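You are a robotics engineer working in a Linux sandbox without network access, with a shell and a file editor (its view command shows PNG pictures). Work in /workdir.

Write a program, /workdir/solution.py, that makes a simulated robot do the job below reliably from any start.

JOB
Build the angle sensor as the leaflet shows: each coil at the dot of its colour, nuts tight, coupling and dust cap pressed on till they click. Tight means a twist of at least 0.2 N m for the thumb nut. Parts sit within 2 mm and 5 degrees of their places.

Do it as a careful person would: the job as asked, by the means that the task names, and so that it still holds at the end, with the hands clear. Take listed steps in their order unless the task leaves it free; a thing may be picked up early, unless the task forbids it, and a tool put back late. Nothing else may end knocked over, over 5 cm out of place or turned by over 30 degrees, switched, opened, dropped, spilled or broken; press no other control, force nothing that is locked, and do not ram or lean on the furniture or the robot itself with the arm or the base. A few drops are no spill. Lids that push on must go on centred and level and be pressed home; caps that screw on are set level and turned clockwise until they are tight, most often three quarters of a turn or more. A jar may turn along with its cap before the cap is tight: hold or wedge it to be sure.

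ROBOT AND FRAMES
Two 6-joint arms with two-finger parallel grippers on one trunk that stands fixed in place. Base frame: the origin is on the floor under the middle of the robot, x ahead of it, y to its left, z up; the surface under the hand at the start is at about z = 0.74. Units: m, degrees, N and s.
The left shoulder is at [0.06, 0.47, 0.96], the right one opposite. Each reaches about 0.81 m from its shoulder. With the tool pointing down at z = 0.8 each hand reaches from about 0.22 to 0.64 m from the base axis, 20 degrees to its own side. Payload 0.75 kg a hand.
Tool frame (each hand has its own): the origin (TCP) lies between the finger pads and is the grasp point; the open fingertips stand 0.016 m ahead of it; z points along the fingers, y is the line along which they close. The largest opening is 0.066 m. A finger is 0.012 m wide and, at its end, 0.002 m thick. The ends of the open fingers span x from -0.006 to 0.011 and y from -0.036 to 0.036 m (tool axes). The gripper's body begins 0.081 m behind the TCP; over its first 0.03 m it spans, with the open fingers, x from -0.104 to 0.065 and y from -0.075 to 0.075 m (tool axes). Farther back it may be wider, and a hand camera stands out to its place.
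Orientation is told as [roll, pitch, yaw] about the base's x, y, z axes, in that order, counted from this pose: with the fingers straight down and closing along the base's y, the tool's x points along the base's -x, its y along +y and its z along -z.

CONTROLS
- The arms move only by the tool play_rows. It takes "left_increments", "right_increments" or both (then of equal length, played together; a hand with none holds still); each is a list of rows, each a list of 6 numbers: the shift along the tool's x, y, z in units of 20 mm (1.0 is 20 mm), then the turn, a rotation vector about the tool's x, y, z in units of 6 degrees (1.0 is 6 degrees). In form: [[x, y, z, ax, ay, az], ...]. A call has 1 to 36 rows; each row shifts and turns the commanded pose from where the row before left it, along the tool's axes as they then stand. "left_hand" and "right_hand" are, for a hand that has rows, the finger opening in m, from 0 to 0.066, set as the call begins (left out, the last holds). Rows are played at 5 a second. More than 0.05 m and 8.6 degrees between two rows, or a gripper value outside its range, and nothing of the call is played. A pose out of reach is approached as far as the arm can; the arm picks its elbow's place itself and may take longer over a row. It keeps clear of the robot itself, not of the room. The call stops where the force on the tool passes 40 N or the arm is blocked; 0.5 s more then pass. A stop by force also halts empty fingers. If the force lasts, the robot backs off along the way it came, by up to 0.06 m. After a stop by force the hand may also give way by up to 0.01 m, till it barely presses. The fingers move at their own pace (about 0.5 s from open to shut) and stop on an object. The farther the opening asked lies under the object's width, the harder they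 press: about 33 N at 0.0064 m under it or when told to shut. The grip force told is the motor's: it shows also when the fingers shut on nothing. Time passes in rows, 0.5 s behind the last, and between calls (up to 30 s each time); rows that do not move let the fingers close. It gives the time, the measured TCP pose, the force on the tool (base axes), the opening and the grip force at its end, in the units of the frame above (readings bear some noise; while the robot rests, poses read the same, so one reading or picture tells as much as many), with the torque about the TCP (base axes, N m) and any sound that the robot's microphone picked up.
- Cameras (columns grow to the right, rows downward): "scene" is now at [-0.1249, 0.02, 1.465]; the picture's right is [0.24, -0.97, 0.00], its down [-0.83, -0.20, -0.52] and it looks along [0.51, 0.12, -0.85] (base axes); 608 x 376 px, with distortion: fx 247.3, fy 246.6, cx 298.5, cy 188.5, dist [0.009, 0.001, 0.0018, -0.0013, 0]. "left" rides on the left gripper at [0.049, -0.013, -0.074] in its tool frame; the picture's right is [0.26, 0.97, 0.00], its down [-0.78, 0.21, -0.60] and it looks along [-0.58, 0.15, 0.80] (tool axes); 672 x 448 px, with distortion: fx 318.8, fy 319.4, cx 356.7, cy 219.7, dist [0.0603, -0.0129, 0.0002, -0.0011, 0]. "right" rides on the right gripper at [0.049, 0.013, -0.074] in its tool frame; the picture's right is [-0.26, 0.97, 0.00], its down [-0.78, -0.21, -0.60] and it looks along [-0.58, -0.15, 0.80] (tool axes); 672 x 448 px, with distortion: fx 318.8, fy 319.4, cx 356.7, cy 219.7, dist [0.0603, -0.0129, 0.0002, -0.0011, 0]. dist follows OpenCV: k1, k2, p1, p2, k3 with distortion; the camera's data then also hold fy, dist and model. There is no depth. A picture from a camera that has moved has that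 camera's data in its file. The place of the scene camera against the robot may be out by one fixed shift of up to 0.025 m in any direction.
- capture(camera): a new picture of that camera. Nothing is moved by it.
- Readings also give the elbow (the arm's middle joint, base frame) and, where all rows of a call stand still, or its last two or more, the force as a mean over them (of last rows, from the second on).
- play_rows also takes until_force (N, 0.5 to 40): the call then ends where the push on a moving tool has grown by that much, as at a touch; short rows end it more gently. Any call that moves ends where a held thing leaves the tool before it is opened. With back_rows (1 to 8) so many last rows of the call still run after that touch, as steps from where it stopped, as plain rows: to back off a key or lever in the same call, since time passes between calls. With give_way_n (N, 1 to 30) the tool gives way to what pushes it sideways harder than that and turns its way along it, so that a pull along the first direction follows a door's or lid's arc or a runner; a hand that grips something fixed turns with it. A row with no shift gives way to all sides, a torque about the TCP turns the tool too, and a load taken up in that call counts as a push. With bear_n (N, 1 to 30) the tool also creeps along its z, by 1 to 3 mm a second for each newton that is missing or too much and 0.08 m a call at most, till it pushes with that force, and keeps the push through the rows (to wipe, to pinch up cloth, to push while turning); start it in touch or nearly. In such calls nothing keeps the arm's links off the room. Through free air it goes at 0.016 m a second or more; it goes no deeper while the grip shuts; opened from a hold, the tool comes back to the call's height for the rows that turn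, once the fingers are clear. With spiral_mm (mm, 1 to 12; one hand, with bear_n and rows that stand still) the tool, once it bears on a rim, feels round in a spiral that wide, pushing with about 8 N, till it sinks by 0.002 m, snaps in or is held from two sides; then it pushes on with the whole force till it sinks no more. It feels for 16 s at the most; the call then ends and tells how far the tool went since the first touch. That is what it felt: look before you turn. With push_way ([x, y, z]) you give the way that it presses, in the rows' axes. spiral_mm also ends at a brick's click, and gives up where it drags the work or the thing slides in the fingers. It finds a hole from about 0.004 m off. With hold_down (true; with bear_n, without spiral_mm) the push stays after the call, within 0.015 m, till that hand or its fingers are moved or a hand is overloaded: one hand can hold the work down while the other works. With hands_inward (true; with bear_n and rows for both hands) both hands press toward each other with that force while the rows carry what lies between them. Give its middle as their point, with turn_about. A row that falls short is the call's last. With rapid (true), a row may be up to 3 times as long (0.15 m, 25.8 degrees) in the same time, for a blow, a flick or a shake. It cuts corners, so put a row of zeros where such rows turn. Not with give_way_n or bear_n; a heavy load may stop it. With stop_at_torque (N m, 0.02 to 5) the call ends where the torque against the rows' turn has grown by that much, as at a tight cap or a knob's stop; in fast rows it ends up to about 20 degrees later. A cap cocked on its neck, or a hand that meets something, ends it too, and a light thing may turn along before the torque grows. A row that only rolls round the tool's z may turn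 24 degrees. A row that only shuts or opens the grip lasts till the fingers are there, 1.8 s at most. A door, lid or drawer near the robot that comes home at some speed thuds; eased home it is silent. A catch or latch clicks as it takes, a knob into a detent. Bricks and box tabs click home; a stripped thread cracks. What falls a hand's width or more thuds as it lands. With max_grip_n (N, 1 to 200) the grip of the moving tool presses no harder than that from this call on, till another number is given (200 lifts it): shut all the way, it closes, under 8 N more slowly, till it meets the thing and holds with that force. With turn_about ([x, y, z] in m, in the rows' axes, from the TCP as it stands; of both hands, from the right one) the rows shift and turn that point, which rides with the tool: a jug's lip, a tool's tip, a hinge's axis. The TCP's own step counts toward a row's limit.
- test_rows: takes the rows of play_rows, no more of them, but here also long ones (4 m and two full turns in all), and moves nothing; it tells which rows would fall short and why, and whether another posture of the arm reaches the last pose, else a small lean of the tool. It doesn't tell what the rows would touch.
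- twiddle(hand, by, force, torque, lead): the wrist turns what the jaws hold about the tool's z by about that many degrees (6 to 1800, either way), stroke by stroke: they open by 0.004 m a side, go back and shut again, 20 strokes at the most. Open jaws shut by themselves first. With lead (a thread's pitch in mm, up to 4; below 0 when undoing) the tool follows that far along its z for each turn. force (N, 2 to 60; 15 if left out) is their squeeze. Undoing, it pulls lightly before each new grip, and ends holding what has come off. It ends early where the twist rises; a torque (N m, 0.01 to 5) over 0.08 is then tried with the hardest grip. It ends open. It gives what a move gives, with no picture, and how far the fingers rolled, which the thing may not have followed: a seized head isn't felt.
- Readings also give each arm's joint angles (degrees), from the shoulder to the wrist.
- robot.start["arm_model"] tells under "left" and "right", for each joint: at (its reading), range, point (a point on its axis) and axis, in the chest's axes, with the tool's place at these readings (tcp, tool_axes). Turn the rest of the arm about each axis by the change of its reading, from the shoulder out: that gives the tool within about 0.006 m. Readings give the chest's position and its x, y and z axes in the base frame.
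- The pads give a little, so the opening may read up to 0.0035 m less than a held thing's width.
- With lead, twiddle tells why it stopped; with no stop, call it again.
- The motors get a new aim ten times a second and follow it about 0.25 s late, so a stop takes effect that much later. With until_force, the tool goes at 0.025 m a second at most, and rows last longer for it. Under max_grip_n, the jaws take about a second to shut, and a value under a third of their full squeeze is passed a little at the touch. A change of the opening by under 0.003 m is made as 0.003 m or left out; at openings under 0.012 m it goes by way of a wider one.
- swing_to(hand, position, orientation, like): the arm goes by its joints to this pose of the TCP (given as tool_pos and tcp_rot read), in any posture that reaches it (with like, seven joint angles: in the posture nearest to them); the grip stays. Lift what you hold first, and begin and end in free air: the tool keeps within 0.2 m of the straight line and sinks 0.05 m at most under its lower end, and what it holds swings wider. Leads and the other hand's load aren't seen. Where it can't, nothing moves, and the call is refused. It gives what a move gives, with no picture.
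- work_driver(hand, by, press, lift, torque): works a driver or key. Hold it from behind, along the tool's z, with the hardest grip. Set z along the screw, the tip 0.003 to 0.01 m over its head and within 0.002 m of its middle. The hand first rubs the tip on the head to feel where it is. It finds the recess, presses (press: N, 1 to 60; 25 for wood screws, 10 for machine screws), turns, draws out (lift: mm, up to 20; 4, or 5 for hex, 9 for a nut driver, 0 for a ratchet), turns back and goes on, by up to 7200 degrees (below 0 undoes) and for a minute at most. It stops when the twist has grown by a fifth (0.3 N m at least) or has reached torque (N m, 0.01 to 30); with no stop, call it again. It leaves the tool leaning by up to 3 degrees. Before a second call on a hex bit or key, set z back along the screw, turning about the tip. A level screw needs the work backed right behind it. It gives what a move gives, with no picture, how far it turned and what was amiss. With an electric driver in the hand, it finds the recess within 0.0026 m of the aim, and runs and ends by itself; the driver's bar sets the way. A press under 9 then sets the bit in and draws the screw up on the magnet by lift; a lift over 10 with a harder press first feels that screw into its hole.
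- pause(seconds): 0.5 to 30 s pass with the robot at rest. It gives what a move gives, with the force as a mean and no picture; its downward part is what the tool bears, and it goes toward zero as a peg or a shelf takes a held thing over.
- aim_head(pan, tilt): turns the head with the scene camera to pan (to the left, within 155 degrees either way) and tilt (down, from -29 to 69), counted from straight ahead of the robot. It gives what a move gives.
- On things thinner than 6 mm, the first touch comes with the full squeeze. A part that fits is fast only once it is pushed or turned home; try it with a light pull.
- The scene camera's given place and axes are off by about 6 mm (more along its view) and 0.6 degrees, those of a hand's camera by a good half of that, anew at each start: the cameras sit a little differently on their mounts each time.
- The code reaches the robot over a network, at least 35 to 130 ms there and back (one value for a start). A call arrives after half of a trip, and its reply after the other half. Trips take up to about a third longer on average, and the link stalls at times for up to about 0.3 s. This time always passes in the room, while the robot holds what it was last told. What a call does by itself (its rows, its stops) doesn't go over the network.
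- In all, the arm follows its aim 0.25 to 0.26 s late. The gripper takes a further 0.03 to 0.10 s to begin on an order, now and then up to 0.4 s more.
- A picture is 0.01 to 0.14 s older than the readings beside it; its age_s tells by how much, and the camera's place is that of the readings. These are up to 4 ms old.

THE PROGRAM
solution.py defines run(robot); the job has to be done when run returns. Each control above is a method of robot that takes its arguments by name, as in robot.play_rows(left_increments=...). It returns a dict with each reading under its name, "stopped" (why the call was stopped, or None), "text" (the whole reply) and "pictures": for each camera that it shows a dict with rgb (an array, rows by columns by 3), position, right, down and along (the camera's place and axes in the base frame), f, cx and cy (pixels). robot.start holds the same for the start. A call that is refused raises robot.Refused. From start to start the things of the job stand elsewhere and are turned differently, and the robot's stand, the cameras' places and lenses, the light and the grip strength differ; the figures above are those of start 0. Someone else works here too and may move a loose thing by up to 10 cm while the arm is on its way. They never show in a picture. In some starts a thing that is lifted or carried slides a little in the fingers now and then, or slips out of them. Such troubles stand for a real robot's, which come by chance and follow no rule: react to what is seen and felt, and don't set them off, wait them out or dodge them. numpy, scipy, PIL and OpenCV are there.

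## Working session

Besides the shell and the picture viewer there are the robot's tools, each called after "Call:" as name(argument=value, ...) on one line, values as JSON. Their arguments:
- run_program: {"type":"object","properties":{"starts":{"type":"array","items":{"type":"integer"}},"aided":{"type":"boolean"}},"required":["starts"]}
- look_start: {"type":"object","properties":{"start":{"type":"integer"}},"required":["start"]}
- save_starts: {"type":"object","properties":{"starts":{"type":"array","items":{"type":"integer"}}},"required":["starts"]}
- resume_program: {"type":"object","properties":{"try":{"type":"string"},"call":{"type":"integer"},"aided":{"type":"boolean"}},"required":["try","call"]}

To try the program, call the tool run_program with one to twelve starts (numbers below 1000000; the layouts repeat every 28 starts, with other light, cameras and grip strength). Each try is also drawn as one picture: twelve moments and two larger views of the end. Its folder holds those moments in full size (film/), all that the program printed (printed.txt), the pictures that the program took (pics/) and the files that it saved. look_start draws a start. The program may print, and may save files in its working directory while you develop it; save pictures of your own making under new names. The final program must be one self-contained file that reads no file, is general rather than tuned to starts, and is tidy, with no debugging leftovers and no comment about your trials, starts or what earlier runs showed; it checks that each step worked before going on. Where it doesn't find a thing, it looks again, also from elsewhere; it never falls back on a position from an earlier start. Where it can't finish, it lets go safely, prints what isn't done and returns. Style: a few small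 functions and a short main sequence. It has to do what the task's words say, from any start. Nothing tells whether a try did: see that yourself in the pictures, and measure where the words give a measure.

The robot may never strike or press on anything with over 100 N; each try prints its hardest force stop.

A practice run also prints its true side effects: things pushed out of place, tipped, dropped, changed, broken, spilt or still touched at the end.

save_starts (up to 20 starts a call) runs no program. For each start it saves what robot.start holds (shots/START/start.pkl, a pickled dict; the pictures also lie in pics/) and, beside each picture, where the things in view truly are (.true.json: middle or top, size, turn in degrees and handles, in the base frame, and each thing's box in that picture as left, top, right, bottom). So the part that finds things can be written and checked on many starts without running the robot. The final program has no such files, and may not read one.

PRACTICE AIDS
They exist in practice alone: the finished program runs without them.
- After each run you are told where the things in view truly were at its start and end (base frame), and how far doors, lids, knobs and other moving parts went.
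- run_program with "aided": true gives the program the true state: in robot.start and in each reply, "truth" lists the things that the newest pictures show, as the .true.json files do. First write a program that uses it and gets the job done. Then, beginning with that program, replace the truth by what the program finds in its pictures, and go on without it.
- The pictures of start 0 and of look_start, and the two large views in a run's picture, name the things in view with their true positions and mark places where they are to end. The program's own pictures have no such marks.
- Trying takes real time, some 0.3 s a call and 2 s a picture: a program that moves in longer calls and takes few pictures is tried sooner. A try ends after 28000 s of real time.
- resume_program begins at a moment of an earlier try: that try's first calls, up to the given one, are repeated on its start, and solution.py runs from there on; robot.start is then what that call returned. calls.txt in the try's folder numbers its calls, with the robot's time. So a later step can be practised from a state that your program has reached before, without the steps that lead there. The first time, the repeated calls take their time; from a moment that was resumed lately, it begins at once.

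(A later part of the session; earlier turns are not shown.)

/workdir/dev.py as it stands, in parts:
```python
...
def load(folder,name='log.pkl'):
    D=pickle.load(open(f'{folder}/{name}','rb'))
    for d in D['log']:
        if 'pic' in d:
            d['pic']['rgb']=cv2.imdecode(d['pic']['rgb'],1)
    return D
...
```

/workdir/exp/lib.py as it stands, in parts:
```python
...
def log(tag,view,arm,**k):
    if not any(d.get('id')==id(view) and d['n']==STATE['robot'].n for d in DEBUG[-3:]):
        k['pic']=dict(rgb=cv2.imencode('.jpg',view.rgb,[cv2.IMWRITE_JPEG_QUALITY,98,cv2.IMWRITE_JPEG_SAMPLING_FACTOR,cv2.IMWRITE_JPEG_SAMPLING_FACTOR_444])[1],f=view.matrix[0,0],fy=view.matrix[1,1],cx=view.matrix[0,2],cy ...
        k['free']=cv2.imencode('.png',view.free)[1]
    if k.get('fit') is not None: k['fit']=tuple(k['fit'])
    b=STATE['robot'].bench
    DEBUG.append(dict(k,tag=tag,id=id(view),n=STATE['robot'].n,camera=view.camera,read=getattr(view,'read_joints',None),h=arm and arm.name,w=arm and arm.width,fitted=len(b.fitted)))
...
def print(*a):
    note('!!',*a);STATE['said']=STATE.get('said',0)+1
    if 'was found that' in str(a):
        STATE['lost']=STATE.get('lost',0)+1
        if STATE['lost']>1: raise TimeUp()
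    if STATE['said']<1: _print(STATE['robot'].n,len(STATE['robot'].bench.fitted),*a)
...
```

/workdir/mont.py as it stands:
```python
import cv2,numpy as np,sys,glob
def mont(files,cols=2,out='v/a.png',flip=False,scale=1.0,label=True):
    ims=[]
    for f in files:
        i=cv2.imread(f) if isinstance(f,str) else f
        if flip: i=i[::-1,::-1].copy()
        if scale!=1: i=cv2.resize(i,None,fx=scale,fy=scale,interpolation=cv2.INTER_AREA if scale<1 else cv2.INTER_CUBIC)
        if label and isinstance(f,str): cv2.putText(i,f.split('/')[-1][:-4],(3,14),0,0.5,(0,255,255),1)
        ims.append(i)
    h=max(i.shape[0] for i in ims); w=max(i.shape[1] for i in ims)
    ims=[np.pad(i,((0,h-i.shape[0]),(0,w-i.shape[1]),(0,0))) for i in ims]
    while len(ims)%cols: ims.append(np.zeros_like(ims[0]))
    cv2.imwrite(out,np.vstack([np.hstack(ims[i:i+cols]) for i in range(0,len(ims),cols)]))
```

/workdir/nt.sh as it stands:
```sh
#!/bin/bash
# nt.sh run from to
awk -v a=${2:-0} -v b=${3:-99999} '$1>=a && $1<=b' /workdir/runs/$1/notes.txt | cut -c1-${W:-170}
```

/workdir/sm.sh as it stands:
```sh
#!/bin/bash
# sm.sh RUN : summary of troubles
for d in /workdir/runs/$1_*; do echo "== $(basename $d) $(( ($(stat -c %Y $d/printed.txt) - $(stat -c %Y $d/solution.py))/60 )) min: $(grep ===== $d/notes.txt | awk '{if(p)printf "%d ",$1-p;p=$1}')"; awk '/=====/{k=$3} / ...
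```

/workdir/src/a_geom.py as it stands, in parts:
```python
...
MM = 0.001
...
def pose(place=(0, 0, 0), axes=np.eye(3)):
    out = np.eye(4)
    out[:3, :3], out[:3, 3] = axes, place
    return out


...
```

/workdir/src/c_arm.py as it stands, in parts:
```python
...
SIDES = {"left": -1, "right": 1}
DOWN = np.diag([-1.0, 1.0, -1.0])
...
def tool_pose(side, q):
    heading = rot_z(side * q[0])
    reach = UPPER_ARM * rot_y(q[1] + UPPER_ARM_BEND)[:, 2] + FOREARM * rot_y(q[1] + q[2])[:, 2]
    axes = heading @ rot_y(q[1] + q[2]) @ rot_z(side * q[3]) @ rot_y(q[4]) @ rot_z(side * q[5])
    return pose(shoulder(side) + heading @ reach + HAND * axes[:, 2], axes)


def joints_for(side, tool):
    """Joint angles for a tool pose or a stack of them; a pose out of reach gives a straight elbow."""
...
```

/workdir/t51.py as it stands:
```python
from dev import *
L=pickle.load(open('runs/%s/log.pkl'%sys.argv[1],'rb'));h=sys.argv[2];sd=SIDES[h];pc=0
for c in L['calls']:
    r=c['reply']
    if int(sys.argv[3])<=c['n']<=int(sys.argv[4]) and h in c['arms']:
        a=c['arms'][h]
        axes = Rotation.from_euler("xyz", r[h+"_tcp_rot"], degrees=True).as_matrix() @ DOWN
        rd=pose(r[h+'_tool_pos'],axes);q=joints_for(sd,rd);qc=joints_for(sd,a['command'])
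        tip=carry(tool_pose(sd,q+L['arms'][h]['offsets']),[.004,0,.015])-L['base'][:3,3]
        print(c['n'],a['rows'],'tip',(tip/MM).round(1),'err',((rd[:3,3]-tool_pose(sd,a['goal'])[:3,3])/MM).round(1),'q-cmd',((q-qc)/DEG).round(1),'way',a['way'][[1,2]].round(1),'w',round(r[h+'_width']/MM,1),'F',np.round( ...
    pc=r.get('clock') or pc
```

Call:
run_program(starts=[122,150,38,123,125,60,44,127,129,130,131,132], aided=true)

```text
start 122: the program ran to its end; ended at 1261 s after 838 calls; force stops 0; side effects: none; picture: runs/067_start122/film.png
truly, at the start (base frame, m): coil middle [0.503, 0.372, 0.753], turned -44.0 degrees; coil middle [0.35, 0.477, 0.753], turned 22.0 degrees; coil middle [0.367, 0.277, 0.759], turned -160.0 degrees; coil middle [0.66, 0.177, 0.753], turned -102.0 degrees; coil middle [0.403, 0.369, 0.759], turned 16.0 degrees; coil middle [0.518, 0.438, 0.753], turned 123.0 degrees; ball bearing middle [0.541, -0.053, 0.745], turned 73.0 degrees; ball bearing middle [0.635, 0.067, 0.745], turned 114.0 degrees; magnet shaft middle [0.405, 0.509, 0.779], turned 4.0 degrees; spacer middle [0.538, 0.298, 0.759], turned 153.0 degrees; spacer middle [0.701, 0.148, 0.759], turned -169.0 degrees; spacer middle [0.685, 0.102, 0.759], turned -83.0 degrees; round circuit board middle [0.355, -0.193, 0.761], turned 109.0 degrees; end plate middle [0.591, -0.181, 0.751], turned -78.0 degrees; thumb nut middle [0.353, 0.149, 0.747], turned 148.0 degrees; thumb nut middle [0.402, 0.133, 0.747], turned -79.0 degrees
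truly, at the end (base frame, m): coil middle [0.486, 0.08, 0.773], turned 44.0 degrees; ball bearing middle [0.52, 0.1, 0.82], turned 120.0 degrees; spacer middle [0.49, 0.048, 0.779], turned -174.0 degrees; spacer middle [0.49, 0.152, 0.779], turned 135.0 degrees; round circuit board middle [0.52, 0.1, 0.811], turned -90.0 degrees; end plate middle [0.52, 0.1, 0.81], turned -90.0 degrees; thumb nut middle [0.58, 0.1, 0.818], turned -91.0 degrees; thumb nut middle [0.49, 0.152, 0.818], turned 38.0 degrees; thumb nut middle [0.49, 0.048, 0.818], turned -37.0 degrees; shaft coupling middle [0.52, 0.1, 0.838], turned 132.0 degrees; dust cap middle [0.475, 0.1, 0.821], turned 8.0 degrees
fitted 19 cpu 95 rss [329, 245]

start 150: the program ran to its end; ended at 1284 s after 828 calls; force stops 0; side effects: none; picture: runs/067_start150/film.png
truly, at the start (base frame, m): coil middle [0.503, 0.372, 0.753], turned -44.0 degrees; coil middle [0.35, 0.477, 0.753], turned 22.0 degrees; coil middle [0.367, 0.277, 0.759], turned -160.0 degrees; coil middle [0.66, 0.177, 0.753], turned -102.0 degrees; coil middle [0.403, 0.369, 0.759], turned 16.0 degrees; coil middle [0.518, 0.438, 0.753], turned 123.0 degrees; ball bearing middle [0.541, -0.053, 0.745], turned 73.0 degrees; ball bearing middle [0.635, 0.067, 0.745], turned 114.0 degrees; magnet shaft middle [0.405, 0.509, 0.779], turned 4.0 degrees; spacer middle [0.538, 0.298, 0.759], turned 153.0 degrees; spacer middle [0.701, 0.148, 0.759], turned -169.0 degrees; spacer middle [0.685, 0.102, 0.759], turned -83.0 degrees; round circuit board middle [0.355, -0.193, 0.761], turned 109.0 degrees; end plate middle [0.591, -0.181, 0.751], turned -78.0 degrees; thumb nut middle [0.353, 0.149, 0.747], turned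 148.0 degrees; thumb nut middle [0.402, 0.133, 0.747], turned -79.0 degrees
truly, at the end (base frame, m): ball bearing middle [0.52, 0.1, 0.82], turned 119.0 degrees; round circuit board middle [0.52, 0.1, 0.811], turned -90.0 degrees; end plate middle [0.52, 0.1, 0.81], turned -90.0 degrees; thumb nut middle [0.58, 0.1, 0.818], turned 94.0 degrees; thumb nut middle [0.49, 0.152, 0.818], turned 106.0 degrees; thumb nut middle [0.49, 0.048, 0.818], turned -145.0 degrees; shaft coupling middle [0.52, 0.1, 0.838], turned 139.0 degrees; dust cap middle [0.475, 0.1, 0.821], turned 42.0 degrees
fitted 19 cpu 100 rss [337, 254]

start 38: the program ran to its end; ended at 1289 s after 858 calls; force stops 0; side effects: none; picture: runs/067_start38/film.png
truly, at the start (base frame, m): coil middle [0.503, 0.372, 0.753], turned -44.0 degrees; coil middle [0.35, 0.477, 0.753], turned 22.0 degrees; coil middle [0.367, 0.277, 0.759], turned -160.0 degrees; coil middle [0.66, 0.177, 0.753], turned -102.0 degrees; coil middle [0.403, 0.369, 0.759], turned 16.0 degrees; coil middle [0.518, 0.438, 0.753], turned 123.0 degrees; ball bearing middle [0.541, -0.053, 0.745], turned 73.0 degrees; ball bearing middle [0.635, 0.067, 0.745], turned 114.0 degrees; magnet shaft middle [0.405, 0.509, 0.779], turned 4.0 degrees; spacer middle [0.538, 0.298, 0.759], turned 153.0 degrees; spacer middle [0.701, 0.148, 0.759], turned -169.0 degrees; spacer middle [0.685, 0.102, 0.759], turned -83.0 degrees; round circuit board middle [0.355, -0.193, 0.761], turned 109.0 degrees; end plate middle [0.591, -0.181, 0.751], turned -78.0 degrees; thumb nut middle [0.353, 0.149, 0.747], turned 148.0 degrees; thumb nut middle [0.402, 0.133, 0.747], turned -79.0 degrees
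truly, at the end (base frame, m): coil middle [0.485, 0.08, 0.773], turned -70.0 degrees; ball bearing middle [0.52, 0.1, 0.82], turned 120.0 degrees; spacer middle [0.49, 0.048, 0.779], turned -127.0 degrees; round circuit board middle [0.52, 0.1, 0.811], turned -90.0 degrees; end plate middle [0.52, 0.1, 0.81], turned -90.0 degrees; thumb nut middle [0.49, 0.048, 0.818], turned 144.0 degrees; thumb nut middle [0.58, 0.1, 0.818], turned 59.0 degrees; thumb nut middle [0.49, 0.152, 0.818], turned -26.0 degrees; shaft coupling middle [0.519, 0.1, 0.838], turned 139.0 degrees; dust cap middle [0.475, 0.1, 0.821], turned 12.0 degrees
fitted 19 cpu 89 rss [337, 252]

start 123: the program ran to its end; ended at 1298 s after 765 calls; force stops 0; side effects: none; picture: runs/067_start123/film.png
truly, at the start (base frame, m): coil middle [0.336, 0.385, 0.759], turned 151.0 degrees; coil middle [0.236, 0.393, 0.753], turned -4.0 degrees; coil middle [0.3, 0.3, 0.759], turned -103.0 degrees; coil middle [0.346, 0.288, 0.759], turned -90.0 degrees; coil middle [0.227, 0.336, 0.753], turned -124.0 degrees; coil middle [0.478, 0.442, 0.753], turned -15.0 degrees; ball bearing middle [0.694, 0.384, 0.745], turned -76.0 degrees; ball bearing middle [0.231, 0.091, 0.745], turned 176.0 degrees; magnet shaft middle [0.261, 0.212, 0.779], turned 34.0 degrees; spacer middle [0.355, 0.443, 0.759], turned -165.0 degrees; spacer middle [0.56, 0.165, 0.759], turned -49.0 degrees; spacer middle [0.53, 0.33, 0.765], turned -88.0 degrees; round circuit board middle [0.277, -0.177, 0.763], turned -55.0 degrees; end plate middle [0.554, -0.275, 0.751], turned 93.0 degrees; thumb nut middle [0.24, 0.275, 0.747], turned -125.0 degrees; thumb nut middle [0.283, 0.094, 0.747], turned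 28.0 degrees
truly, at the end (base frame, m): ball bearing middle [0.42, 0.101, 0.82], turned -73.0 degrees; spacer middle [0.39, 0.152, 0.779], turned -79.0 degrees; spacer middle [0.39, 0.048, 0.779], turned 149.0 degrees; round circuit board middle [0.42, 0.1, 0.811], turned -90.0 degrees; end plate middle [0.42, 0.101, 0.81], turned -90.0 degrees; thumb nut middle [0.39, 0.152, 0.818], turned -178.0 degrees; thumb nut middle [0.39, 0.048, 0.818], turned 123.0 degrees; thumb nut middle [0.48, 0.1, 0.818], turned -163.0 degrees; shaft coupling middle [0.42, 0.101, 0.838], turned -63.0 degrees; dust cap middle [0.375, 0.1, 0.821], turned 80.0 degrees
fitted 19 cpu 98 rss [345, 262]

start 125: the program ran to its end; ended at 1365 s after 899 calls; force stops 1, the hardest at 40 N; side effects: none; picture: runs/067_start125/film.png
truly, at the start (base frame, m): coil middle [0.402, 0.198, 0.759], turned -98.0 degrees; coil middle [0.413, 0.442, 0.753], turned -162.0 degrees; coil middle [0.339, 0.253, 0.753], turned 145.0 degrees; coil middle [0.446, 0.188, 0.759], turned -90.0 degrees; coil middle [0.436, 0.275, 0.759], turned -97.0 degrees; coil middle [0.513, 0.431, 0.753], turned -76.0 degrees; ball bearing middle [0.565, 0.202, 0.745], turned -42.0 degrees; ball bearing middle [0.379, -0.177, 0.745], turned -136.0 degrees; magnet shaft middle [0.353, 0.323, 0.779], turned 56.0 degrees; spacer middle [0.561, 0.153, 0.759], turned 129.0 degrees; spacer middle [0.659, 0.34, 0.759], turned 178.0 degrees; spacer middle [0.616, 0.083, 0.759], turned 45.0 degrees; round circuit board middle [0.457, -0.296, 0.763], turned 173.0 degrees; end plate middle [0.641, -0.255, 0.751], turned 96.0 degrees; thumb nut middle [0.349, 0.048, 0.747], turned -45.0 degrees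; thumb nut middle [0.401, 0.01, 0.747], turned -110.0 degrees
truly, at the end (base frame, m): ball bearing middle [0.519, 0.0, 0.82], turned -118.0 degrees; magnet shaft middle [0.519, 0.0, 0.8], turned 101.0 degrees; round circuit board middle [0.519, 0.0, 0.811], turned -90.0 degrees; end plate middle [0.519, 0.0, 0.81], turned -90.0 degrees; thumb nut middle [0.58, 0.0, 0.818], turned 66.0 degrees; thumb nut middle [0.49, 0.052, 0.818], turned 37.0 degrees; thumb nut middle [0.49, -0.052, 0.818], turned -100.0 degrees; shaft coupling middle [0.519, -0.001, 0.838], turned -9.0 degrees; dust cap middle [0.474, 0.0, 0.821], turned -113.0 degrees
fitted 19 cpu 80 rss [333, 261]

start 60: the program ran to its end; ended at 1287 s after 805 calls; force stops 0; side effects: none; picture: runs/067_start60/film.png
truly, at the start (base frame, m): coil middle [0.422, 0.423, 0.759], turned -98.0 degrees; coil middle [0.328, 0.5, 0.753], turned 78.0 degrees; coil middle [0.336, 0.347, 0.753], turned -52.0 degrees; coil middle [0.418, 0.361, 0.759], turned -141.0 degrees; coil middle [0.367, 0.423, 0.759], turned 33.0 degrees; coil middle [0.47, 0.378, 0.759], turned 36.0 degrees; ball bearing middle [0.624, 0.499, 0.745], turned 130.0 degrees; ball bearing middle [0.652, 0.113, 0.745], turned -70.0 degrees; magnet shaft middle [0.39, 0.223, 0.779], turned 5.0 degrees; spacer middle [0.567, 0.299, 0.759], turned 131.0 degrees; spacer middle [0.506, 0.329, 0.759], turned -74.0 degrees; spacer middle [0.637, 0.214, 0.759], turned 2.0 degrees; round circuit board middle [0.411, -0.239, 0.759], turned 172.0 degrees; end plate middle [0.614, -0.248, 0.751], turned -164.0 degrees; thumb nut middle [0.324, 0.271, 0.747], turned -33.0 degrees; thumb nut middle [0.331, 0.213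, 0.747], turned 4.0 degrees
truly, at the end (base frame, m): ball bearing middle [0.52, 0.151, 0.82], turned 158.0 degrees; spacer middle [0.49, 0.098, 0.779], turned 97.0 degrees; round circuit board middle [0.52, 0.151, 0.811], turned -90.0 degrees; end plate middle [0.52, 0.151, 0.81], turned -90.0 degrees; thumb nut middle [0.58, 0.15, 0.818], turned 138.0 degrees; thumb nut middle [0.49, 0.202, 0.818], turned 138.0 degrees; thumb nut middle [0.49, 0.098, 0.818], turned 158.0 degrees; shaft coupling middle [0.52, 0.151, 0.838], turned -8.0 degrees; dust cap middle [0.475, 0.151, 0.821], turned 54.0 degrees
fitted 19 cpu 126 rss [323, 227]

start 44: the program ran to its end; ended at 1425 s after 930 calls; force stops 1, the hardest at 40 N; side effects: none; picture: runs/067_start44/film.png
truly, at the start (base frame, m): coil middle [0.552, 0.205, 0.753], turned -176.0 degrees; coil middle [0.334, 0.35, 0.753], turned 31.0 degrees; coil middle [0.358, 0.143, 0.753], turned -49.0 degrees; coil middle [0.47, 0.252, 0.759], turned 81.0 degrees; coil middle [0.354, 0.248, 0.757], turned 18.0 degrees; coil middle [0.441, 0.323, 0.759], turned -105.0 degrees; ball bearing middle [0.482, 0.435, 0.745], turned 114.0 degrees; ball bearing middle [0.654, 0.06, 0.745], turned -59.0 degrees; magnet shaft middle [0.579, 0.386, 0.779], turned 24.0 degrees; spacer middle [0.653, 0.117, 0.759], turned 89.0 degrees; spacer middle [0.725, 0.306, 0.759], turned -64.0 degrees; spacer middle [0.555, 0.249, 0.759], turned 150.0 degrees; round circuit board middle [0.491, -0.377, 0.753], turned 71.0 degrees; end plate middle [0.685, -0.289, 0.751], turned -174.0 degrees; thumb nut middle [0.346, 0.069, 0.747], turned -81.0 degrees; thumb nut middle [0.407, 0.07, 0.747], turned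 -177.0 degrees
truly, at the end (base frame, m): ball bearing middle [0.52, 0.049, 0.82], turned -150.0 degrees; round circuit board middle [0.52, 0.05, 0.811], turned -90.0 degrees; end plate middle [0.52, 0.05, 0.81], turned -90.0 degrees; thumb nut middle [0.58, 0.05, 0.818], turned -12.0 degrees; thumb nut middle [0.49, 0.102, 0.818], turned -154.0 degrees; thumb nut middle [0.49, -0.002, 0.818], turned -124.0 degrees; shaft coupling middle [0.52, 0.049, 0.838], turned -42.0 degrees; dust cap middle [0.475, 0.05, 0.821], turned -140.0 degrees
fitted 19 cpu 96 rss [335, 237]

start 127: the program ran to its end; ended at 645 s after 445 calls; force stops 0; side effects: as coil4 on the floor; picture: runs/067_start127/film.png
truly, at the start (base frame, m): coil middle [0.446, 0.438, 0.752], turned 98.0 degrees; coil middle [0.329, 0.531, 0.753], turned -27.0 degrees; coil middle [0.291, 0.393, 0.753], turned -104.0 degrees; coil middle [0.339, 0.25, 0.753], turned -98.0 degrees; coil middle [0.317, 0.467, 0.759], turned 65.0 degrees; coil middle [0.426, 0.533, 0.753], turned -112.0 degrees; ball bearing middle [0.626, 0.075, 0.745], turned 127.0 degrees; ball bearing middle [0.377, -0.235, 0.745], turned 115.0 degrees; magnet shaft middle [0.524, 0.338, 0.779], turned -75.0 degrees; spacer middle [0.396, 0.286, 0.746], turned -170.0 degrees; spacer middle [0.459, 0.48, 0.759], turned -123.0 degrees; spacer middle [0.373, 0.111, 0.759], turned 62.0 degrees; round circuit board middle [0.372, -0.164, 0.763], turned 99.0 degrees; end plate middle [0.545, -0.198, 0.751], turned -175.0 degrees; thumb nut middle [0.288, 0.275, 0.747], turned -91.0 degrees; thumb nut middle [0.292, 0.124, 0.747], turned -143.0 degrees
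truly, at the end (base frame, m): coil middle [0.47, 0.19, 0.773], turned 104.0 degrees; coil middle [0.505, 0.13, 0.773], turned -29.0 degrees; coil middle [0.435, 0.13, 0.773], turned 22.0 degrees; coil middle [0.47, 0.11, 0.773], turned -16.0 degrees; coil middle [0.504, 0.17, 0.773], turned -6.0 degrees; ball bearing middle [0.47, 0.15, 0.765], turned 169.0 degrees; ball bearing middle [0.377, -0.235, 0.745], turned 115.0 degrees; magnet shaft middle [0.524, 0.338, 0.779], turned -75.0 degrees; spacer middle [0.396, 0.286, 0.746], turned -170.0 degrees; spacer middle [0.459, 0.48, 0.759], turned -123.0 degrees; spacer middle [0.373, 0.111, 0.759], turned 62.0 degrees; round circuit board middle [0.372, -0.164, 0.763], turned 99.0 degrees; end plate middle [0.545, -0.198, 0.751], turned -175.0 degrees; thumb nut middle [0.288, 0.275, 0.747], turned -91.0 degrees; thumb nut middle [0.292, 0.124, 0.747], turned -143.0 degrees; thumb nut middle [0.3, 0.181, 0.747], turned -90.0 degrees
TIME UP
fitted 6 cpu 89 rss [346, 246]

start 129: the program ran to its end; ended at 458 s after 297 calls; force stops 0; side effects: none; picture: runs/067_start129/film.png
truly, at the start (base frame, m): coil middle [0.395, 0.325, 0.752], turned 84.0 degrees; coil middle [0.329, 0.29, 0.759], turned -167.0 degrees; coil middle [0.252, 0.238, 0.756], turned 107.0 degrees; coil middle [0.287, 0.169, 0.753], turned -170.0 degrees; coil middle [0.223, 0.349, 0.753], turned 14.0 degrees; coil middle [0.302, 0.424, 0.753], turned 65.0 degrees; ball bearing middle [0.437, 0.218, 0.745], turned 99.0 degrees; ball bearing middle [0.549, -0.051, 0.745], turned -133.0 degrees; magnet shaft middle [0.469, 0.421, 0.779], turned -5.0 degrees; spacer middle [0.581, 0.197, 0.759], turned 179.0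 degrees; spacer middle [0.561, 0.053, 0.759], turned -9.0 degrees; spacer middle [0.597, 0.411, 0.759], turned -148.0 degrees; round circuit board middle [0.322, -0.241, 0.763], turned 138.0 degrees; end plate middle [0.53, -0.269, 0.751], turned 106.0 degrees; thumb nut middle [0.239, 0.166, 0.747], turned -149.0 degrees; thumb nut middle [0.278, 0.095, 0.747], turned 64.0 degrees
truly, at the end (base frame, m): coil middle [0.42, 0.09, 0.773], turned -105.0 degrees; coil middle [0.455, 0.03, 0.773], turned 131.0 degrees; coil middle [0.385, 0.03, 0.773], turned -111.0 degrees; coil middle [0.42, 0.01, 0.773], turned 125.0 degrees; coil middle [0.23, 0.443, 0.753], turned 6.0 degrees; coil middle [0.455, 0.07, 0.773], turned 91.0 degrees; ball bearing middle [0.42, 0.05, 0.765], turned -148.0 degrees; ball bearing middle [0.549, -0.051, 0.745], turned -133.0 degrees; magnet shaft middle [0.469, 0.421, 0.779], turned -5.0 degrees; spacer middle [0.581, 0.197, 0.759], turned 179.0 degrees; spacer middle [0.561, 0.053, 0.759], turned -9.0 degrees; spacer middle [0.597, 0.411, 0.759], turned -148.0 degrees; round circuit board middle [0.322, -0.241, 0.763], turned 138.0 degrees; end plate middle [0.53, -0.269, 0.751], turned 106.0 degrees; thumb nut middle [0.239, 0.166, 0.747], turned -149.0 degrees; thumb nut middle [0.278, 0.095, 0.747], turned 64.0 degrees
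FAILED 6 yellow coil
fitted 6 cpu 63 rss [334, 246]

start 130: the program ran to its end; ended at 1334 s after 876 calls; force stops 0; side effects: none; picture: runs/067_start130/film.png
truly, at the start (base frame, m): coil middle [0.453, 0.312, 0.753], turned -48.0 degrees; coil middle [0.308, 0.457, 0.753], turned 79.0 degrees; coil middle [0.29, 0.231, 0.753], turned -114.0 degrees; coil middle [0.493, 0.258, 0.753], turned -91.0 degrees; coil middle [0.365, 0.252, 0.759], turned -88.0 degrees; coil middle [0.409, 0.392, 0.756], turned 73.0 degrees; ball bearing middle [0.599, 0.161, 0.745], turned -88.0 degrees; ball bearing middle [0.478, 0.195, 0.745], turned -12.0 degrees; magnet shaft middle [0.329, 0.171, 0.779], turned -114.0 degrees; spacer middle [0.605, 0.387, 0.759], turned -5.0 degrees; spacer middle [0.624, -0.02, 0.759], turned -109.0 degrees; spacer middle [0.568, -0.114, 0.759], turned 109.0 degrees; round circuit board middle [0.358, -0.335, 0.759], turned -79.0 degrees; end plate middle [0.59, -0.313, 0.751], turned 106.0 degrees; thumb nut middle [0.279, 0.083, 0.747], turned 106.0 degrees; thumb nut middle [0.329, 0.11, 0.747], turned 22.0 degrees
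truly, at the end (base frame, m): coil middle [0.435, 0.03, 0.773], turned -70.0 degrees; ball bearing middle [0.47, 0.05, 0.82], turned -90.0 degrees; spacer middle [0.439, 0.102, 0.779], turned -100.0 degrees; spacer middle [0.44, -0.002, 0.779], turned 132.0 degrees; round circuit board middle [0.47, 0.05, 0.811], turned -90.0 degrees; end plate middle [0.47, 0.05, 0.81], turned -90.0 degrees; thumb nut middle [0.44, 0.102, 0.818], turned 17.0 degrees; thumb nut middle [0.53, 0.05, 0.818], turned 72.0 degrees; thumb nut middle [0.44, -0.002, 0.818], turned -147.0 degrees; shaft coupling middle [0.47, 0.05, 0.838], turned 19.0 degrees; dust cap middle [0.425, 0.05, 0.821], turned 77.0 degrees
fitted 19 cpu 84 rss [344, 257]

start 131: the program ran to its end; ended at 704 s after 453 calls; force stops 0; side effects: as coil4 on the floor; picture: runs/067_start131/film.png
truly, at the start (base frame, m): coil middle [0.469, 0.339, 0.759], turned 124.0 degrees; coil middle [0.421, 0.33, 0.759], turned -106.0 degrees; coil middle [0.354, 0.19, 0.753], turned 176.0 degrees; coil middle [0.562, 0.283, 0.753], turned -87.0 degrees; coil middle [0.335, 0.271, 0.753], turned 166.0 degrees; coil middle [0.414, 0.375, 0.759], turned -101.0 degrees; ball bearing middle [0.632, 0.446, 0.745], turned 74.0 degrees; ball bearing middle [0.418, -0.078, 0.745], turned 82.0 degrees; magnet shaft middle [0.58, 0.518, 0.779], turned -88.0 degrees; spacer middle [0.616, 0.33, 0.765], turned -49.0 degrees; spacer middle [0.527, 0.245, 0.759], turned 63.0 degrees; spacer middle [0.522, 0.469, 0.759], turned 4.0 degrees; round circuit board middle [0.406, -0.223, 0.763], turned -165.0 degrees; end plate middle [0.696, -0.127, 0.751], turned -104.0 degrees; thumb nut middle [0.387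, 0.124, 0.747], turned 129.0 degrees; thumb nut middle [0.358, 0.062, 0.747], turned 137.0 degrees
truly, at the end (base frame, m): coil middle [0.519, 0.14, 0.773], turned 12.0 degrees; coil middle [0.555, 0.08, 0.773], turned 38.0 degrees; coil middle [0.485, 0.08, 0.773], turned -65.0 degrees; coil middle [0.52, 0.06, 0.773], turned -110.0 degrees; coil middle [0.554, 0.12, 0.773], turned -50.0 degrees; ball bearing middle [0.52, 0.1, 0.765], turned 127.0 degrees; ball bearing middle [0.418, -0.078, 0.745], turned 82.0 degrees; magnet shaft middle [0.58, 0.518, 0.779], turned -88.0 degrees; spacer middle [0.616, 0.33, 0.765], turned -49.0 degrees; spacer middle [0.527, 0.245, 0.759], turned 63.0 degrees; spacer middle [0.522, 0.469, 0.759], turned 4.0 degrees; round circuit board middle [0.406, -0.223, 0.763], turned -165.0 degrees; end plate middle [0.696, -0.127, 0.751], turned -104.0 degrees; thumb nut middle [0.387, 0.124, 0.747], turned 129.0 degrees; thumb nut middle [0.358, 0.062, 0.747], turned 137.0 degrees; thumb nut middle [0.393, 0.0, 0.747], turned -111.0 degrees
TIME UP
fitted 6 cpu 85 rss [300, 238]

start 132: the program ran to its end; ended at 1396 s after 818 calls; force stops 0; side effects: none; picture: runs/067_start132/film.png
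truly, at the start (base frame, m): coil middle [0.326, 0.268, 0.759], turned -23.0 degrees; coil middle [0.355, 0.495, 0.753], turned 2.0 degrees; coil middle [0.249, 0.234, 0.756], turned 26.0 degrees; coil middle [0.301, 0.194, 0.756], turned -149.0 degrees; coil middle [0.243, 0.323, 0.753], turned -168.0 degrees; coil middle [0.404, 0.39, 0.753], turned 48.0 degrees; ball bearing middle [0.493, -0.105, 0.745], turned 142.0 degrees; ball bearing middle [0.356, -0.353, 0.745], turned -68.0 degrees; magnet shaft middle [0.484, 0.429, 0.779], turned 39.0 degrees; spacer middle [0.433, 0.206, 0.759], turned 171.0 degrees; spacer middle [0.466, 0.195, 0.759], turned -146.0 degrees; spacer middle [0.292, -0.038, 0.759], turned -159.0 degrees; round circuit board middle [0.301, -0.244, 0.763], turned 146.0 degrees; end plate middle [0.523, -0.315, 0.751], turned -80.0 degrees; thumb nut middle [0.214, 0.12, 0.747], turned -99.0 degrees; thumb nut middle [0.279, 0.146, 0.747], turned -120.0 degrees
truly, at the end (base frame, m): ball bearing middle [0.42, 0.05, 0.82], turned -172.0 degrees; spacer middle [0.39, -0.002, 0.779], turned 168.0 degrees; round circuit board middle [0.42, 0.05, 0.811], turned -90.0 degrees; end plate middle [0.42, 0.05, 0.81], turned -90.0 degrees; thumb nut middle [0.39, 0.102, 0.818], turned 39.0 degrees; thumb nut middle [0.48, 0.05, 0.818], turned -65.0 degrees; thumb nut middle [0.39, -0.002, 0.818], turned 54.0 degrees; shaft coupling middle [0.42, 0.05, 0.838], turned 151.0 degrees; dust cap middle [0.375, 0.05, 0.821], turned -91.0 degrees
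fitted 19 cpu 94 rss [349, 263]
```

```bash
cd /workdir && ./sm.sh 067; for s in 127 131 129; do echo "#### $s"; n=$(grep "===== 6" runs/067_start$s/notes.txt | cut -d' ' -f1); W=140 ./nt.sh 067_start$s $n | grep -v -E "travel|sensor" | head -30; done
```

```text
== 067_start122 40 min: 42 27 26 24 21 33 21 28 26 25 25 31 30 56 142 76 73 28 
    516 1x 14:  the thumb nut has turned too far in the fingers
== 067_start123 41 min: 41 22 36 23 24 23 28 21 26 25 22 34 35 49 58 63 65 56 
    258 1x 6:  the arm met something on its way
== 067_start125 47 min: 41 23 45 22 42 23 26 21 25 24 22 29 55 57 138 85 86 22 
    226 1x 4:  the part slipped out of the fingers
== 067_start127 10 min: 37 26 24 21 21 24 
    252 1x 6:  the part slipped out of the fingers
    355 2x 6:  no yellow coil was found that can be taken
== 067_start129 7 min: 42 24 26 23 25 25 
    261 8x 6:  the arm met something on its way
== 067_start130 47 min: 65 27 30 20 26 20 24 37 30 24 26 43 33 49 108 82 76 27 
    308 1x 7:  the part slipped out of the fingers
== 067_start131 11 min: 58 22 27 23 23 27 
    100 1x 0:  the part slipped out of the fingers
    274 1x 6:  the part slipped out of the fingers
    369 2x 6:  no yellow coil was found that can be taken
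== 067_start132 42 min: 108 27 25 27 22 20 22 23 23 25 28 36 32 42 84 59 71 22 
    151 1x 0:  the bearing does not go in
== 067_start150 42 min: 45 23 22 22 20 49 39 25 27 23 24 30 27 56 121 75 70 22 
    226 1x 5:  the part slipped out of the fingers
    269 1x 6:  the part slipped out of the fingers
== 067_start38 42 min: 87 24 23 25 20 27 26 26 25 26 29 32 32 55 106 83 76 24 
    188 1x 1:  BASE MOVED
    804 1x 16:  BASE MOVED
== 067_start44 52 min: 82 27 24 24 21 21 20 34 27 26 23 37 30 67 120 108 91 26 
    497 1x 13:  the part slipped out of the fingers
== 067_start60 40 min: 44 27 23 23 25 45 23 22 25 26 23 54 47 51 94 60 61 21 
    234 1x 5:  the fingers did not close on the red coil
    507 2x 13:  BASE MOVED
#### 127
243 SEATED? 0.66 123 [0.1,-0.2,-0.1,0.5,-0.1,0.0] free 0.7 123 [-0.0,-0.4,-0.5,1.0,-0.4,0.0] true [0.2,-0.3,-0.5] 180
243 ===== 6 yellow coil t 374 cpu 49 rss [346,256]
243 route yellow coil 1 left 0.02 0.0 0.01 0.014487335
245 loose 0.8 0 [-0.1,0.5,-0.7,0.5,-0.0,0.1]
251 gripped 22.9 [0.3,0.2,-0.5] q3 142.0
252 STOP stopped in row 5 (left hand): the held thing left the tool; the commanded pose is now the measured one
252 !! Trying again: the part slipped out of the fingers
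355 !! Trying again: no yellow coil was found that can be taken
445 !! Trying again: no yellow coil was found that can be taken
#### 131
267 SEATED? 0.68 113 [-0.3,0.1,-0.2,0.1,0.2,0.0] free 0.7 114 [-0.5,0.3,-0.8,0.6,1.3,-0.0] true [-0.4,0.3,0.4] 0
267 ===== 6 yellow coil t 441 cpu 53 rss [294,197]
267 route yellow coil 1 left 0.05 0.0 0.01 0.044722635
269 loose 0.78 0 [-1.2,-1.8,1.6,0.5,-0.0,0.0]
273 gripped 22.7 [-0.4,-0.4,-0.8] q3 124.29
274 STOP stopped in row 6 (left hand): the held thing left the tool; the commanded pose is now the measured one
274 !! Trying again: the part slipped out of the fingers
369 !! Trying again: no yellow coil was found that can be taken
453 !! Trying again: no yellow coil was found that can be taken
#### 129
250 SEATED? 0.61 123 [0.0,-0.2,0.0,0.3,0.2,-0.0] free 0.68 122 [-0.4,-0.7,-0.7,-0.1,1.5,-120.1] true [-0.0,-0.5,0.4] 0
250 ===== 6 yellow coil t 371 cpu 41 rss [334,254]
250 route yellow coil 1 left 0.07 5.0 0.03 0.03820034
252 loose 0.05 0 [5.1,-2.0,-1.2,-0.8,0.5,-0.0]
258 found yellow coil 0.83 [234.7,446.1,752.9] 0
258 route yellow coil 1 left 0.17 5.0 0.13 0.03820034
260 loose 0.86 0 [0.1,-0.3,-0.5,-0.8,0.4,0.1]
261 STOP left hand out of reach,approached as far as the arm can
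261 !! Trying again: the arm met something on its way
263 route yellow coil 1 left 0.2 5.0 0.16 0.03820034
265 loose 0.85 0 [-0.6,0.1,-0.5,-0.4,0.9,0.1]
266 STOP left hand out of reach,approached as far as the arm can
266 !! Trying again: the arm met something on its way
268 route yellow coil 1 left 0.19 5.0 0.15 0.03820034
270 loose 0.83 0 [-0.6,-0.7,-0.6,-0.7,0.8,0.3]
271 STOP left hand out of reach,approached as far as the arm can
271 !! Trying again: the arm met something on its way
273 route yellow coil 1 left 0.2 5.0 0.16 0.03820034
275 loose 0.84 0 [-0.3,-0.1,-0.5,-0.7,0.8,0.2]
276 STOP left hand out of reach,approached as far as the arm can
276 !! Trying again: the arm met something on its way
278 route yellow coil 1 left 0.2 5.0 0.16 0.03820034
280 loose 0.84 0 [-0.4,-0.4,-0.4,-0.4,1.0,0.1]
281 STOP left hand out of reach,approached as far as the arm can
281 !! Trying again: the arm met something on its way
283 route yellow coil 1 left 0.18 5.0 0.14 0.03820034
285 loose 0.82 0 [-0.8,-0.3,-0.6,-0.3,1.0,0.1]
286 STOP left hand out of reach,approached as far as the arm can
286 !! Trying again: the arm met something on its way
288 route yellow coil 1 left 0.19 5.0 0.15 0.03820034
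```

```bash
cd /workdir && cat > t78.py <<'EOF'
from dev import *
run,a,b,name=sys.argv[1],int(sys.argv[2]),int(sys.argv[3]),sys.argv[4]
L=pickle.load(open('runs/%s/log.pkl'%run,'rb'));prev=None
for c in L['calls']:
    if a<=c['n']<=b:
        r=c['reply'];T={(tuple(np.round(t['centre'],3)),t.get('tilt')) for t in r.get('truth') or [] if name in t['name']}
        print(c['n'],c['name'],round(r.get('clock') or 0,1),[np.round(r[h+'_tool_pos'],3).tolist()+[r[h+'_width']] for h in c['arms']],r.get('heard'),[ (list(map(float,t[0])),t[1]) for t in (T-prev if prev is not None else T)]);prev=(prev or set())|T
EOF
python t78.py 067_start127 250 260 coil; python t78.py 067_start131 272 282 coil; W=200 ./nt.sh 067_start123 250 262; python t51.py 067_start129 left 258 262;  python t51.py 067_start123 left 255 259; sed -n '261p' runs/067_start129/calls.txt | cut -c1-400
```

```text
250 play_rows 387.1 [[0.322, 0.467, 0.777, 0.0319]] None [([0.435, 0.13, 0.773], 0), ([0.504, 0.17, 0.773], 0), ([0.47, 0.19, 0.773], 180), ([0.505, 0.13, 0.773], 0), ([0.47, 0.11, 0.773], 0), ([0.317, 0.467, 0.759], 0)]
251 play_rows 388.1 [[0.321, 0.467, 0.777, 0.0229]] None [([0.316, 0.467, 0.759], 0)]
252 play_rows 390.4 [[0.319, 0.467, 0.826, 0.0]] thud [([0.053, 0.506, 0.115], 85)]
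253 play_rows 391.4 [[0.319, 0.467, 0.826, 0.0]] None [([-0.028, 0.809, 0.013], 95)]
254 play_rows 393.3 [[0.32, 0.467, 0.898, 0.0]] None [([-0.042, 0.803, 0.012], 90)]
255 play_rows 395.3 [[0.335, 0.485, 1.0, 0.0659]] None []
256 capture 0 [] None []
257 play_rows 397.7 [[0.335, 0.438, 0.999, 0.0659]] None []
258 capture 0 [] None []
259 play_rows 399.8 [[0.324, 0.388, 0.949, 0.0659]] None []
260 capture 0 [] None []
272 play_rows 449.7 [[0.337, 0.262, 0.771, 0.032]] None [([0.555, 0.08, 0.773], 0), ([0.335, 0.271, 0.753], 0), ([0.519, 0.14, 0.773], 0), ([0.52, 0.06, 0.773], 0), ([0.554, 0.12, 0.773], 0), ([0.485, 0.08, 0.773], 0)]
273 play_rows 450.8 [[0.336, 0.262, 0.771, 0.0227]] None [([0.334, 0.27, 0.753], 0)]
274 play_rows 453.5 [[0.336, 0.265, 0.82, 0.0]] thud, thud [([0.548, 0.738, 0.015], 172)]
275 play_rows 454.5 [[0.335, 0.264, 0.82, 0.0]] None [([0.547, 0.734, 0.013], 180)]
276 play_rows 456.8 [[0.334, 0.262, 0.903, 0.0]] None []
277 play_rows 459.5 [[0.334, 0.518, 1.001, 0.0659]] None []
278 capture 0 [] None []
279 play_rows 462.8 [[0.3, 0.335, 0.999, 0.0659]] None []
280 capture 0 [] None []
281 play_rows 464.0 [[0.303, 0.33, 0.948, 0.0659]] None []
282 capture 0 [] None []
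250 held 0.62 82 [0.1,-0.1,0.1,-0.1,0.5,0.0]
250 sensor 0.62 642 [0.2,0.1,0.0,-0.0,-0.1,-0.0]
250   true-mine [-0.3,-0.3,0.3] tilt 0 0.4
255 sensor 0.73 1218 [0.2,0.2,0.0,-0.1,-0.2,-0.1]
255 SEATED? 0.69 109 [0.2,0.1,-0.1,0.1,0.1,0.0] free 0.72 109 [-0.2,0.2,-0.4,-1.6,0.4,-172.1] true [-0.6,-0.2,0.1] 0
255 ===== 6 yellow coil t 431 cpu 49 rss [338,247]
255 route yellow coil 1 left 0.04 0.0 0.02 0.015121681
255 travel 1 1 -3.14
257 loose 0.86 0 [0.0,-0.1,0.2,0.2,0.4,0.1]
258 STOP left hand out of reach,approached as far as the arm can
258 !! Trying again: the arm met something on its way
260 route yellow coil 1 left 0.03 0.0 0.02 0.015121681
260 travel 1 1 -3.07
262 loose 0.87 0 [-0.1,0.2,-0.3,-0.1,0.2,0.2]
259 23 tip [-183.9  394.1   46.3] err [3.2 0.3 0.6] q-cmd [ 0.3  1.1 -0.5 -0.3  0.2  0.5] way [-1.  1.] w 66.0 F [ 6 -2 -2] dt 7.7 {'hand': 0.066} 
261 4 tip [-185.9  394.4   30.6] err [ 1.9 -0.1 14.9] q-cmd [ 0.2 -3.6 -0.9 -1.   4.8  1.1] way [1. 1.] w 32.0 F [ 2 -1  4] dt 1.3 {'ip_n': 60, 'hand': 0.032} 
262 2 tip [-185.1  394.3   30.3] err [ 0.7  0.  -0.3] q-cmd [-0.   0.5  0.3  0.  -0.3 -0. ] way [0. 0.] w 32.0 F [ 5 -2 -1] dt 1.0 {} 
256 20 tip [-178.5  293.6   46.7] err [ 1.8 -1.7  1.3] q-cmd [ 0.5  0.8 -0.4 -0.   0.5  0.8] way [-1.  1.] w 66.0 F [ 4 -2 -2] dt 7.4 {'hand': 0.066} 
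258 4 tip [-180.6  295.7   25.5] err [-0.6  0.9  9.6] q-cmd [ 0.2 -2.8  0.2 -0.3  2.5  0.3] way [1. 1.] w 31.9 F [1 0 2] dt 1.6 {'ip_n': 60, 'hand': 0.032} 
259 2 tip [-180.7  295.8   25.4] err [-0.1  0.1 -0.1] q-cmd [-0.3  0.5  0.2  0.5  0.1 -0.7] way [-0.  0.] w 31.9 F [-1  0  0] dt 1.0 {} 
261 395.2 s play_rows
```

```bash
cd /workdir && cat > t79.py <<'EOF'
from dev import *
import os
for d in sorted(glob.glob('runs/0[3-9]*')):
    if not os.path.exists(d+'/log.pkl'): continue
    try: L=pickle.load(open(d+'/log.pkl','rb'))
    except Exception as e: continue
    C=L['calls']
    for i,c in enumerate(C):
        r=c['reply']
        if 'left the tool' in (r.get('stopped') or ''):
            h=list(c['arms'])[0];j=i-1
            while 'play' not in C[j]['name']: j-=1
            p=C[j]['reply'];T=p.get('truth') or []
            if not T: continue
            t=min(T,key=lambda t:np.linalg.norm(np.array(t['centre'])-p[h+'_tool_pos']))
            g=max(k for k in range(i) if C[k]['args'].get(h+'_hand')==0)
            axes = Rotation.from_euler("xyz", p[h+"_tcp_rot"], degrees=True).as_matrix() @ DOWN
            tool=tool_pose(SIDES[h],joints_for(SIDES[h],pose(p[h+'_tool_pos'],axes))+L['arms'][h]['offsets'])
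            old=[np.array(x['centre']) for k in range(i) for x in C[k]['reply'].get('truth') or [] if x['name']==t['name']]
            old=[o for o in old if np.linalg.norm(o-t['centre'])>.01]
            new=[(np.array(x['centre']),x.get('tilt')) for k in range(i,min(i+3,len(C))) for x in C[k]['reply'].get('truth') or [] if x['name']==t['name'] and all(np.linalg.norm(o-x['centre'])>.002 for o in old)]
            at=np.array(r[h+'_tool_pos'])+t['centre']-p[h+'_tool_pos']
            print(d[5:],c['n'],t['name'][-8:],'w%.1f'%(p[h+'_width']/MM),'F',p[h+'_gripper_force'],'calls since',i-g,'t %.1f'%(r['clock']-C[g]['reply']['clock']),'dz %d'%((r[h+'_tool_pos'][2]-C[g]['reply'][h+'_tool_pos'][2])/MM),'went',new and ((new[-1][0]-at)/MM).round(),new and new[-1][1],'xax',tool[:2,0].round(1))
EOF
python t79.py
```

```text
Traceback (most recent call last):
  File "/workdir/t79.py", line 11, in <module>
    h=list(c['arms'])[0];j=i-1
           ~^^^^^^^^
KeyError: 'arms'
```

```bash
cd /workdir && sed -i "s/    C=L\['calls'\]/    C=L['calls']\n    if not C or 'arms' not in C[0]: continue/" t79.py && python t79.py
```

```text
050_start5 271 et shaft w10.9 F 32.8 calls since 1 t 2.5 dz 52 went [ -4.   2. -54.] 0 xax [-1.  0.]
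050_start5 465  bearing w30.1 F 33.3 calls since 4 t 4.8 dz 93 went [ -3.   8. -94.] 0 xax [-0.9 -0.4]
050_start6 91  bearing w30.7 F 33.1 calls since 1 t 2.0 dz 48 went [  0. -12. -49.] 0 xax [ 1.  -0.2]
050_start6 204 coil w22.6 F 33.2 calls since 1 t 2.2 dz 49 went [  4.  45. -50.] 90 xax [0.1 1. ]
050_start6 684 spacer w24.1 F 33.1 calls since 13 t 25.1 dz 89 went [-1. -0. -5.] 0 xax [0.3 0.9]
053_start11 594 humb nut w24.6 F 32.9 calls since 1 t 2.3 dz 48 went [ -1.   0. -49.] 0 xax [-1.  -0.3]
053_start12 729 humb nut w24.4 F 33.5 calls since 1 t 2.0 dz 41 went [  1.  -1. -41.] 0 xax [ 0. -1.]
053_start16 308 coil w22.6 F 33.5 calls since 3 t 4.6 dz 67 went [-61. -54. -68.] 90 xax [ 0.4 -0.9]
053_start16 449 it board w16.7 F 32.4 calls since 1 t 2.1 dz 49 went [  5.   4. -49.] 0 xax [0.7 0.6]
053_start16 466 it board w16.5 F 33.4 calls since 1 t 2.0 dz 48 went [  2.   1. -48.] 0 xax [0.7 0.5]
057_start74 100  bearing w30.4 F 32.1 calls since 3 t 5.8 dz 110 went [  2.  19. -91.] 0 xax [0.8 0.6]
057_start74 500 humb nut w24.4 F 33.1 calls since 1 t 2.3 dz 51 went [-19.   4. -45.] 90 xax [-0.9  0.4]
057_start74 515 humb nut w24.4 F 32.9 calls since 1 t 2.2 dz 40 went [ -0.   0. -41.] 0 xax [-0.   0.9]
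057_start76 310 coil w22.6 F 33.0 calls since 1 t 2.0 dz 41 went [  5.   6. -41.] 0 xax [-0.8  0.6]
058_start102 581 spacer w24.3 F 33.1 calls since 1 t 2.3 dz 51 went [ -0.   1. -51.] 0 xax [ 1.  -0.1]
058_start86 265 coil w22.5 F 30.1 calls since 1 t 2.3 dz 50 went [ -4.   1. -50.] 0 xax [ 0.8 -0.6]
058_start86 449 nd plate w41.2 F 29.8 calls since 1 t 2.1 dz 40 went [ -2.  -1. -41.] 0 xax [-0.7  0.5]
058_start99 454  bearing w30.8 F 33.0 calls since 1 t 2.0 dz 41 went [  8.  -1. -44.] 0 xax [ 0. -1.]
067_start125 226 coil w22.9 F 33.2 calls since 3 t 4.1 dz 98 went [ -14.   65. -105.] 0 xax [-0.6 -0.6]
067_start127 252 coil w22.9 F 32.9 calls since 1 t 2.3 dz 49 went [-356.  336. -796.] 90 xax [-1. -0.]
067_start130 308 et shaft w11.0 F 32.5 calls since 1 t 2.0 dz 52 went [ -1.   2. -53.] 0 xax [-0.2  1. ]
067_start131 100  bearing w30.7 F 32.8 calls since 3 t 5.3 dz 112 went [  50.   68. -107.] 165 xax [-0.1  1. ]
067_start131 274 coil w22.7 F 32.4 calls since 1 t 2.7 dz 48 went [ 214.  462. -788.] 180 xax [-0.8  0.6]
067_start150 226 coil w22.4 F 33.2 calls since 1 t 2.4 dz 49 went [ -1.   1. -50.] 0 xax [-0.8  0.5]
067_start150 269 coil w22.6 F 32.8 calls since 1 t 2.3 dz 48 went [ 30.  -6. -49.] 90 xax [-0.1 -1. ]
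067_start44 497  bearing w30.9 F 32.9 calls since 1 t 1.9 dz 38 went [ -0.  -1. -39.] 0 xax [0.1 1. ]
```

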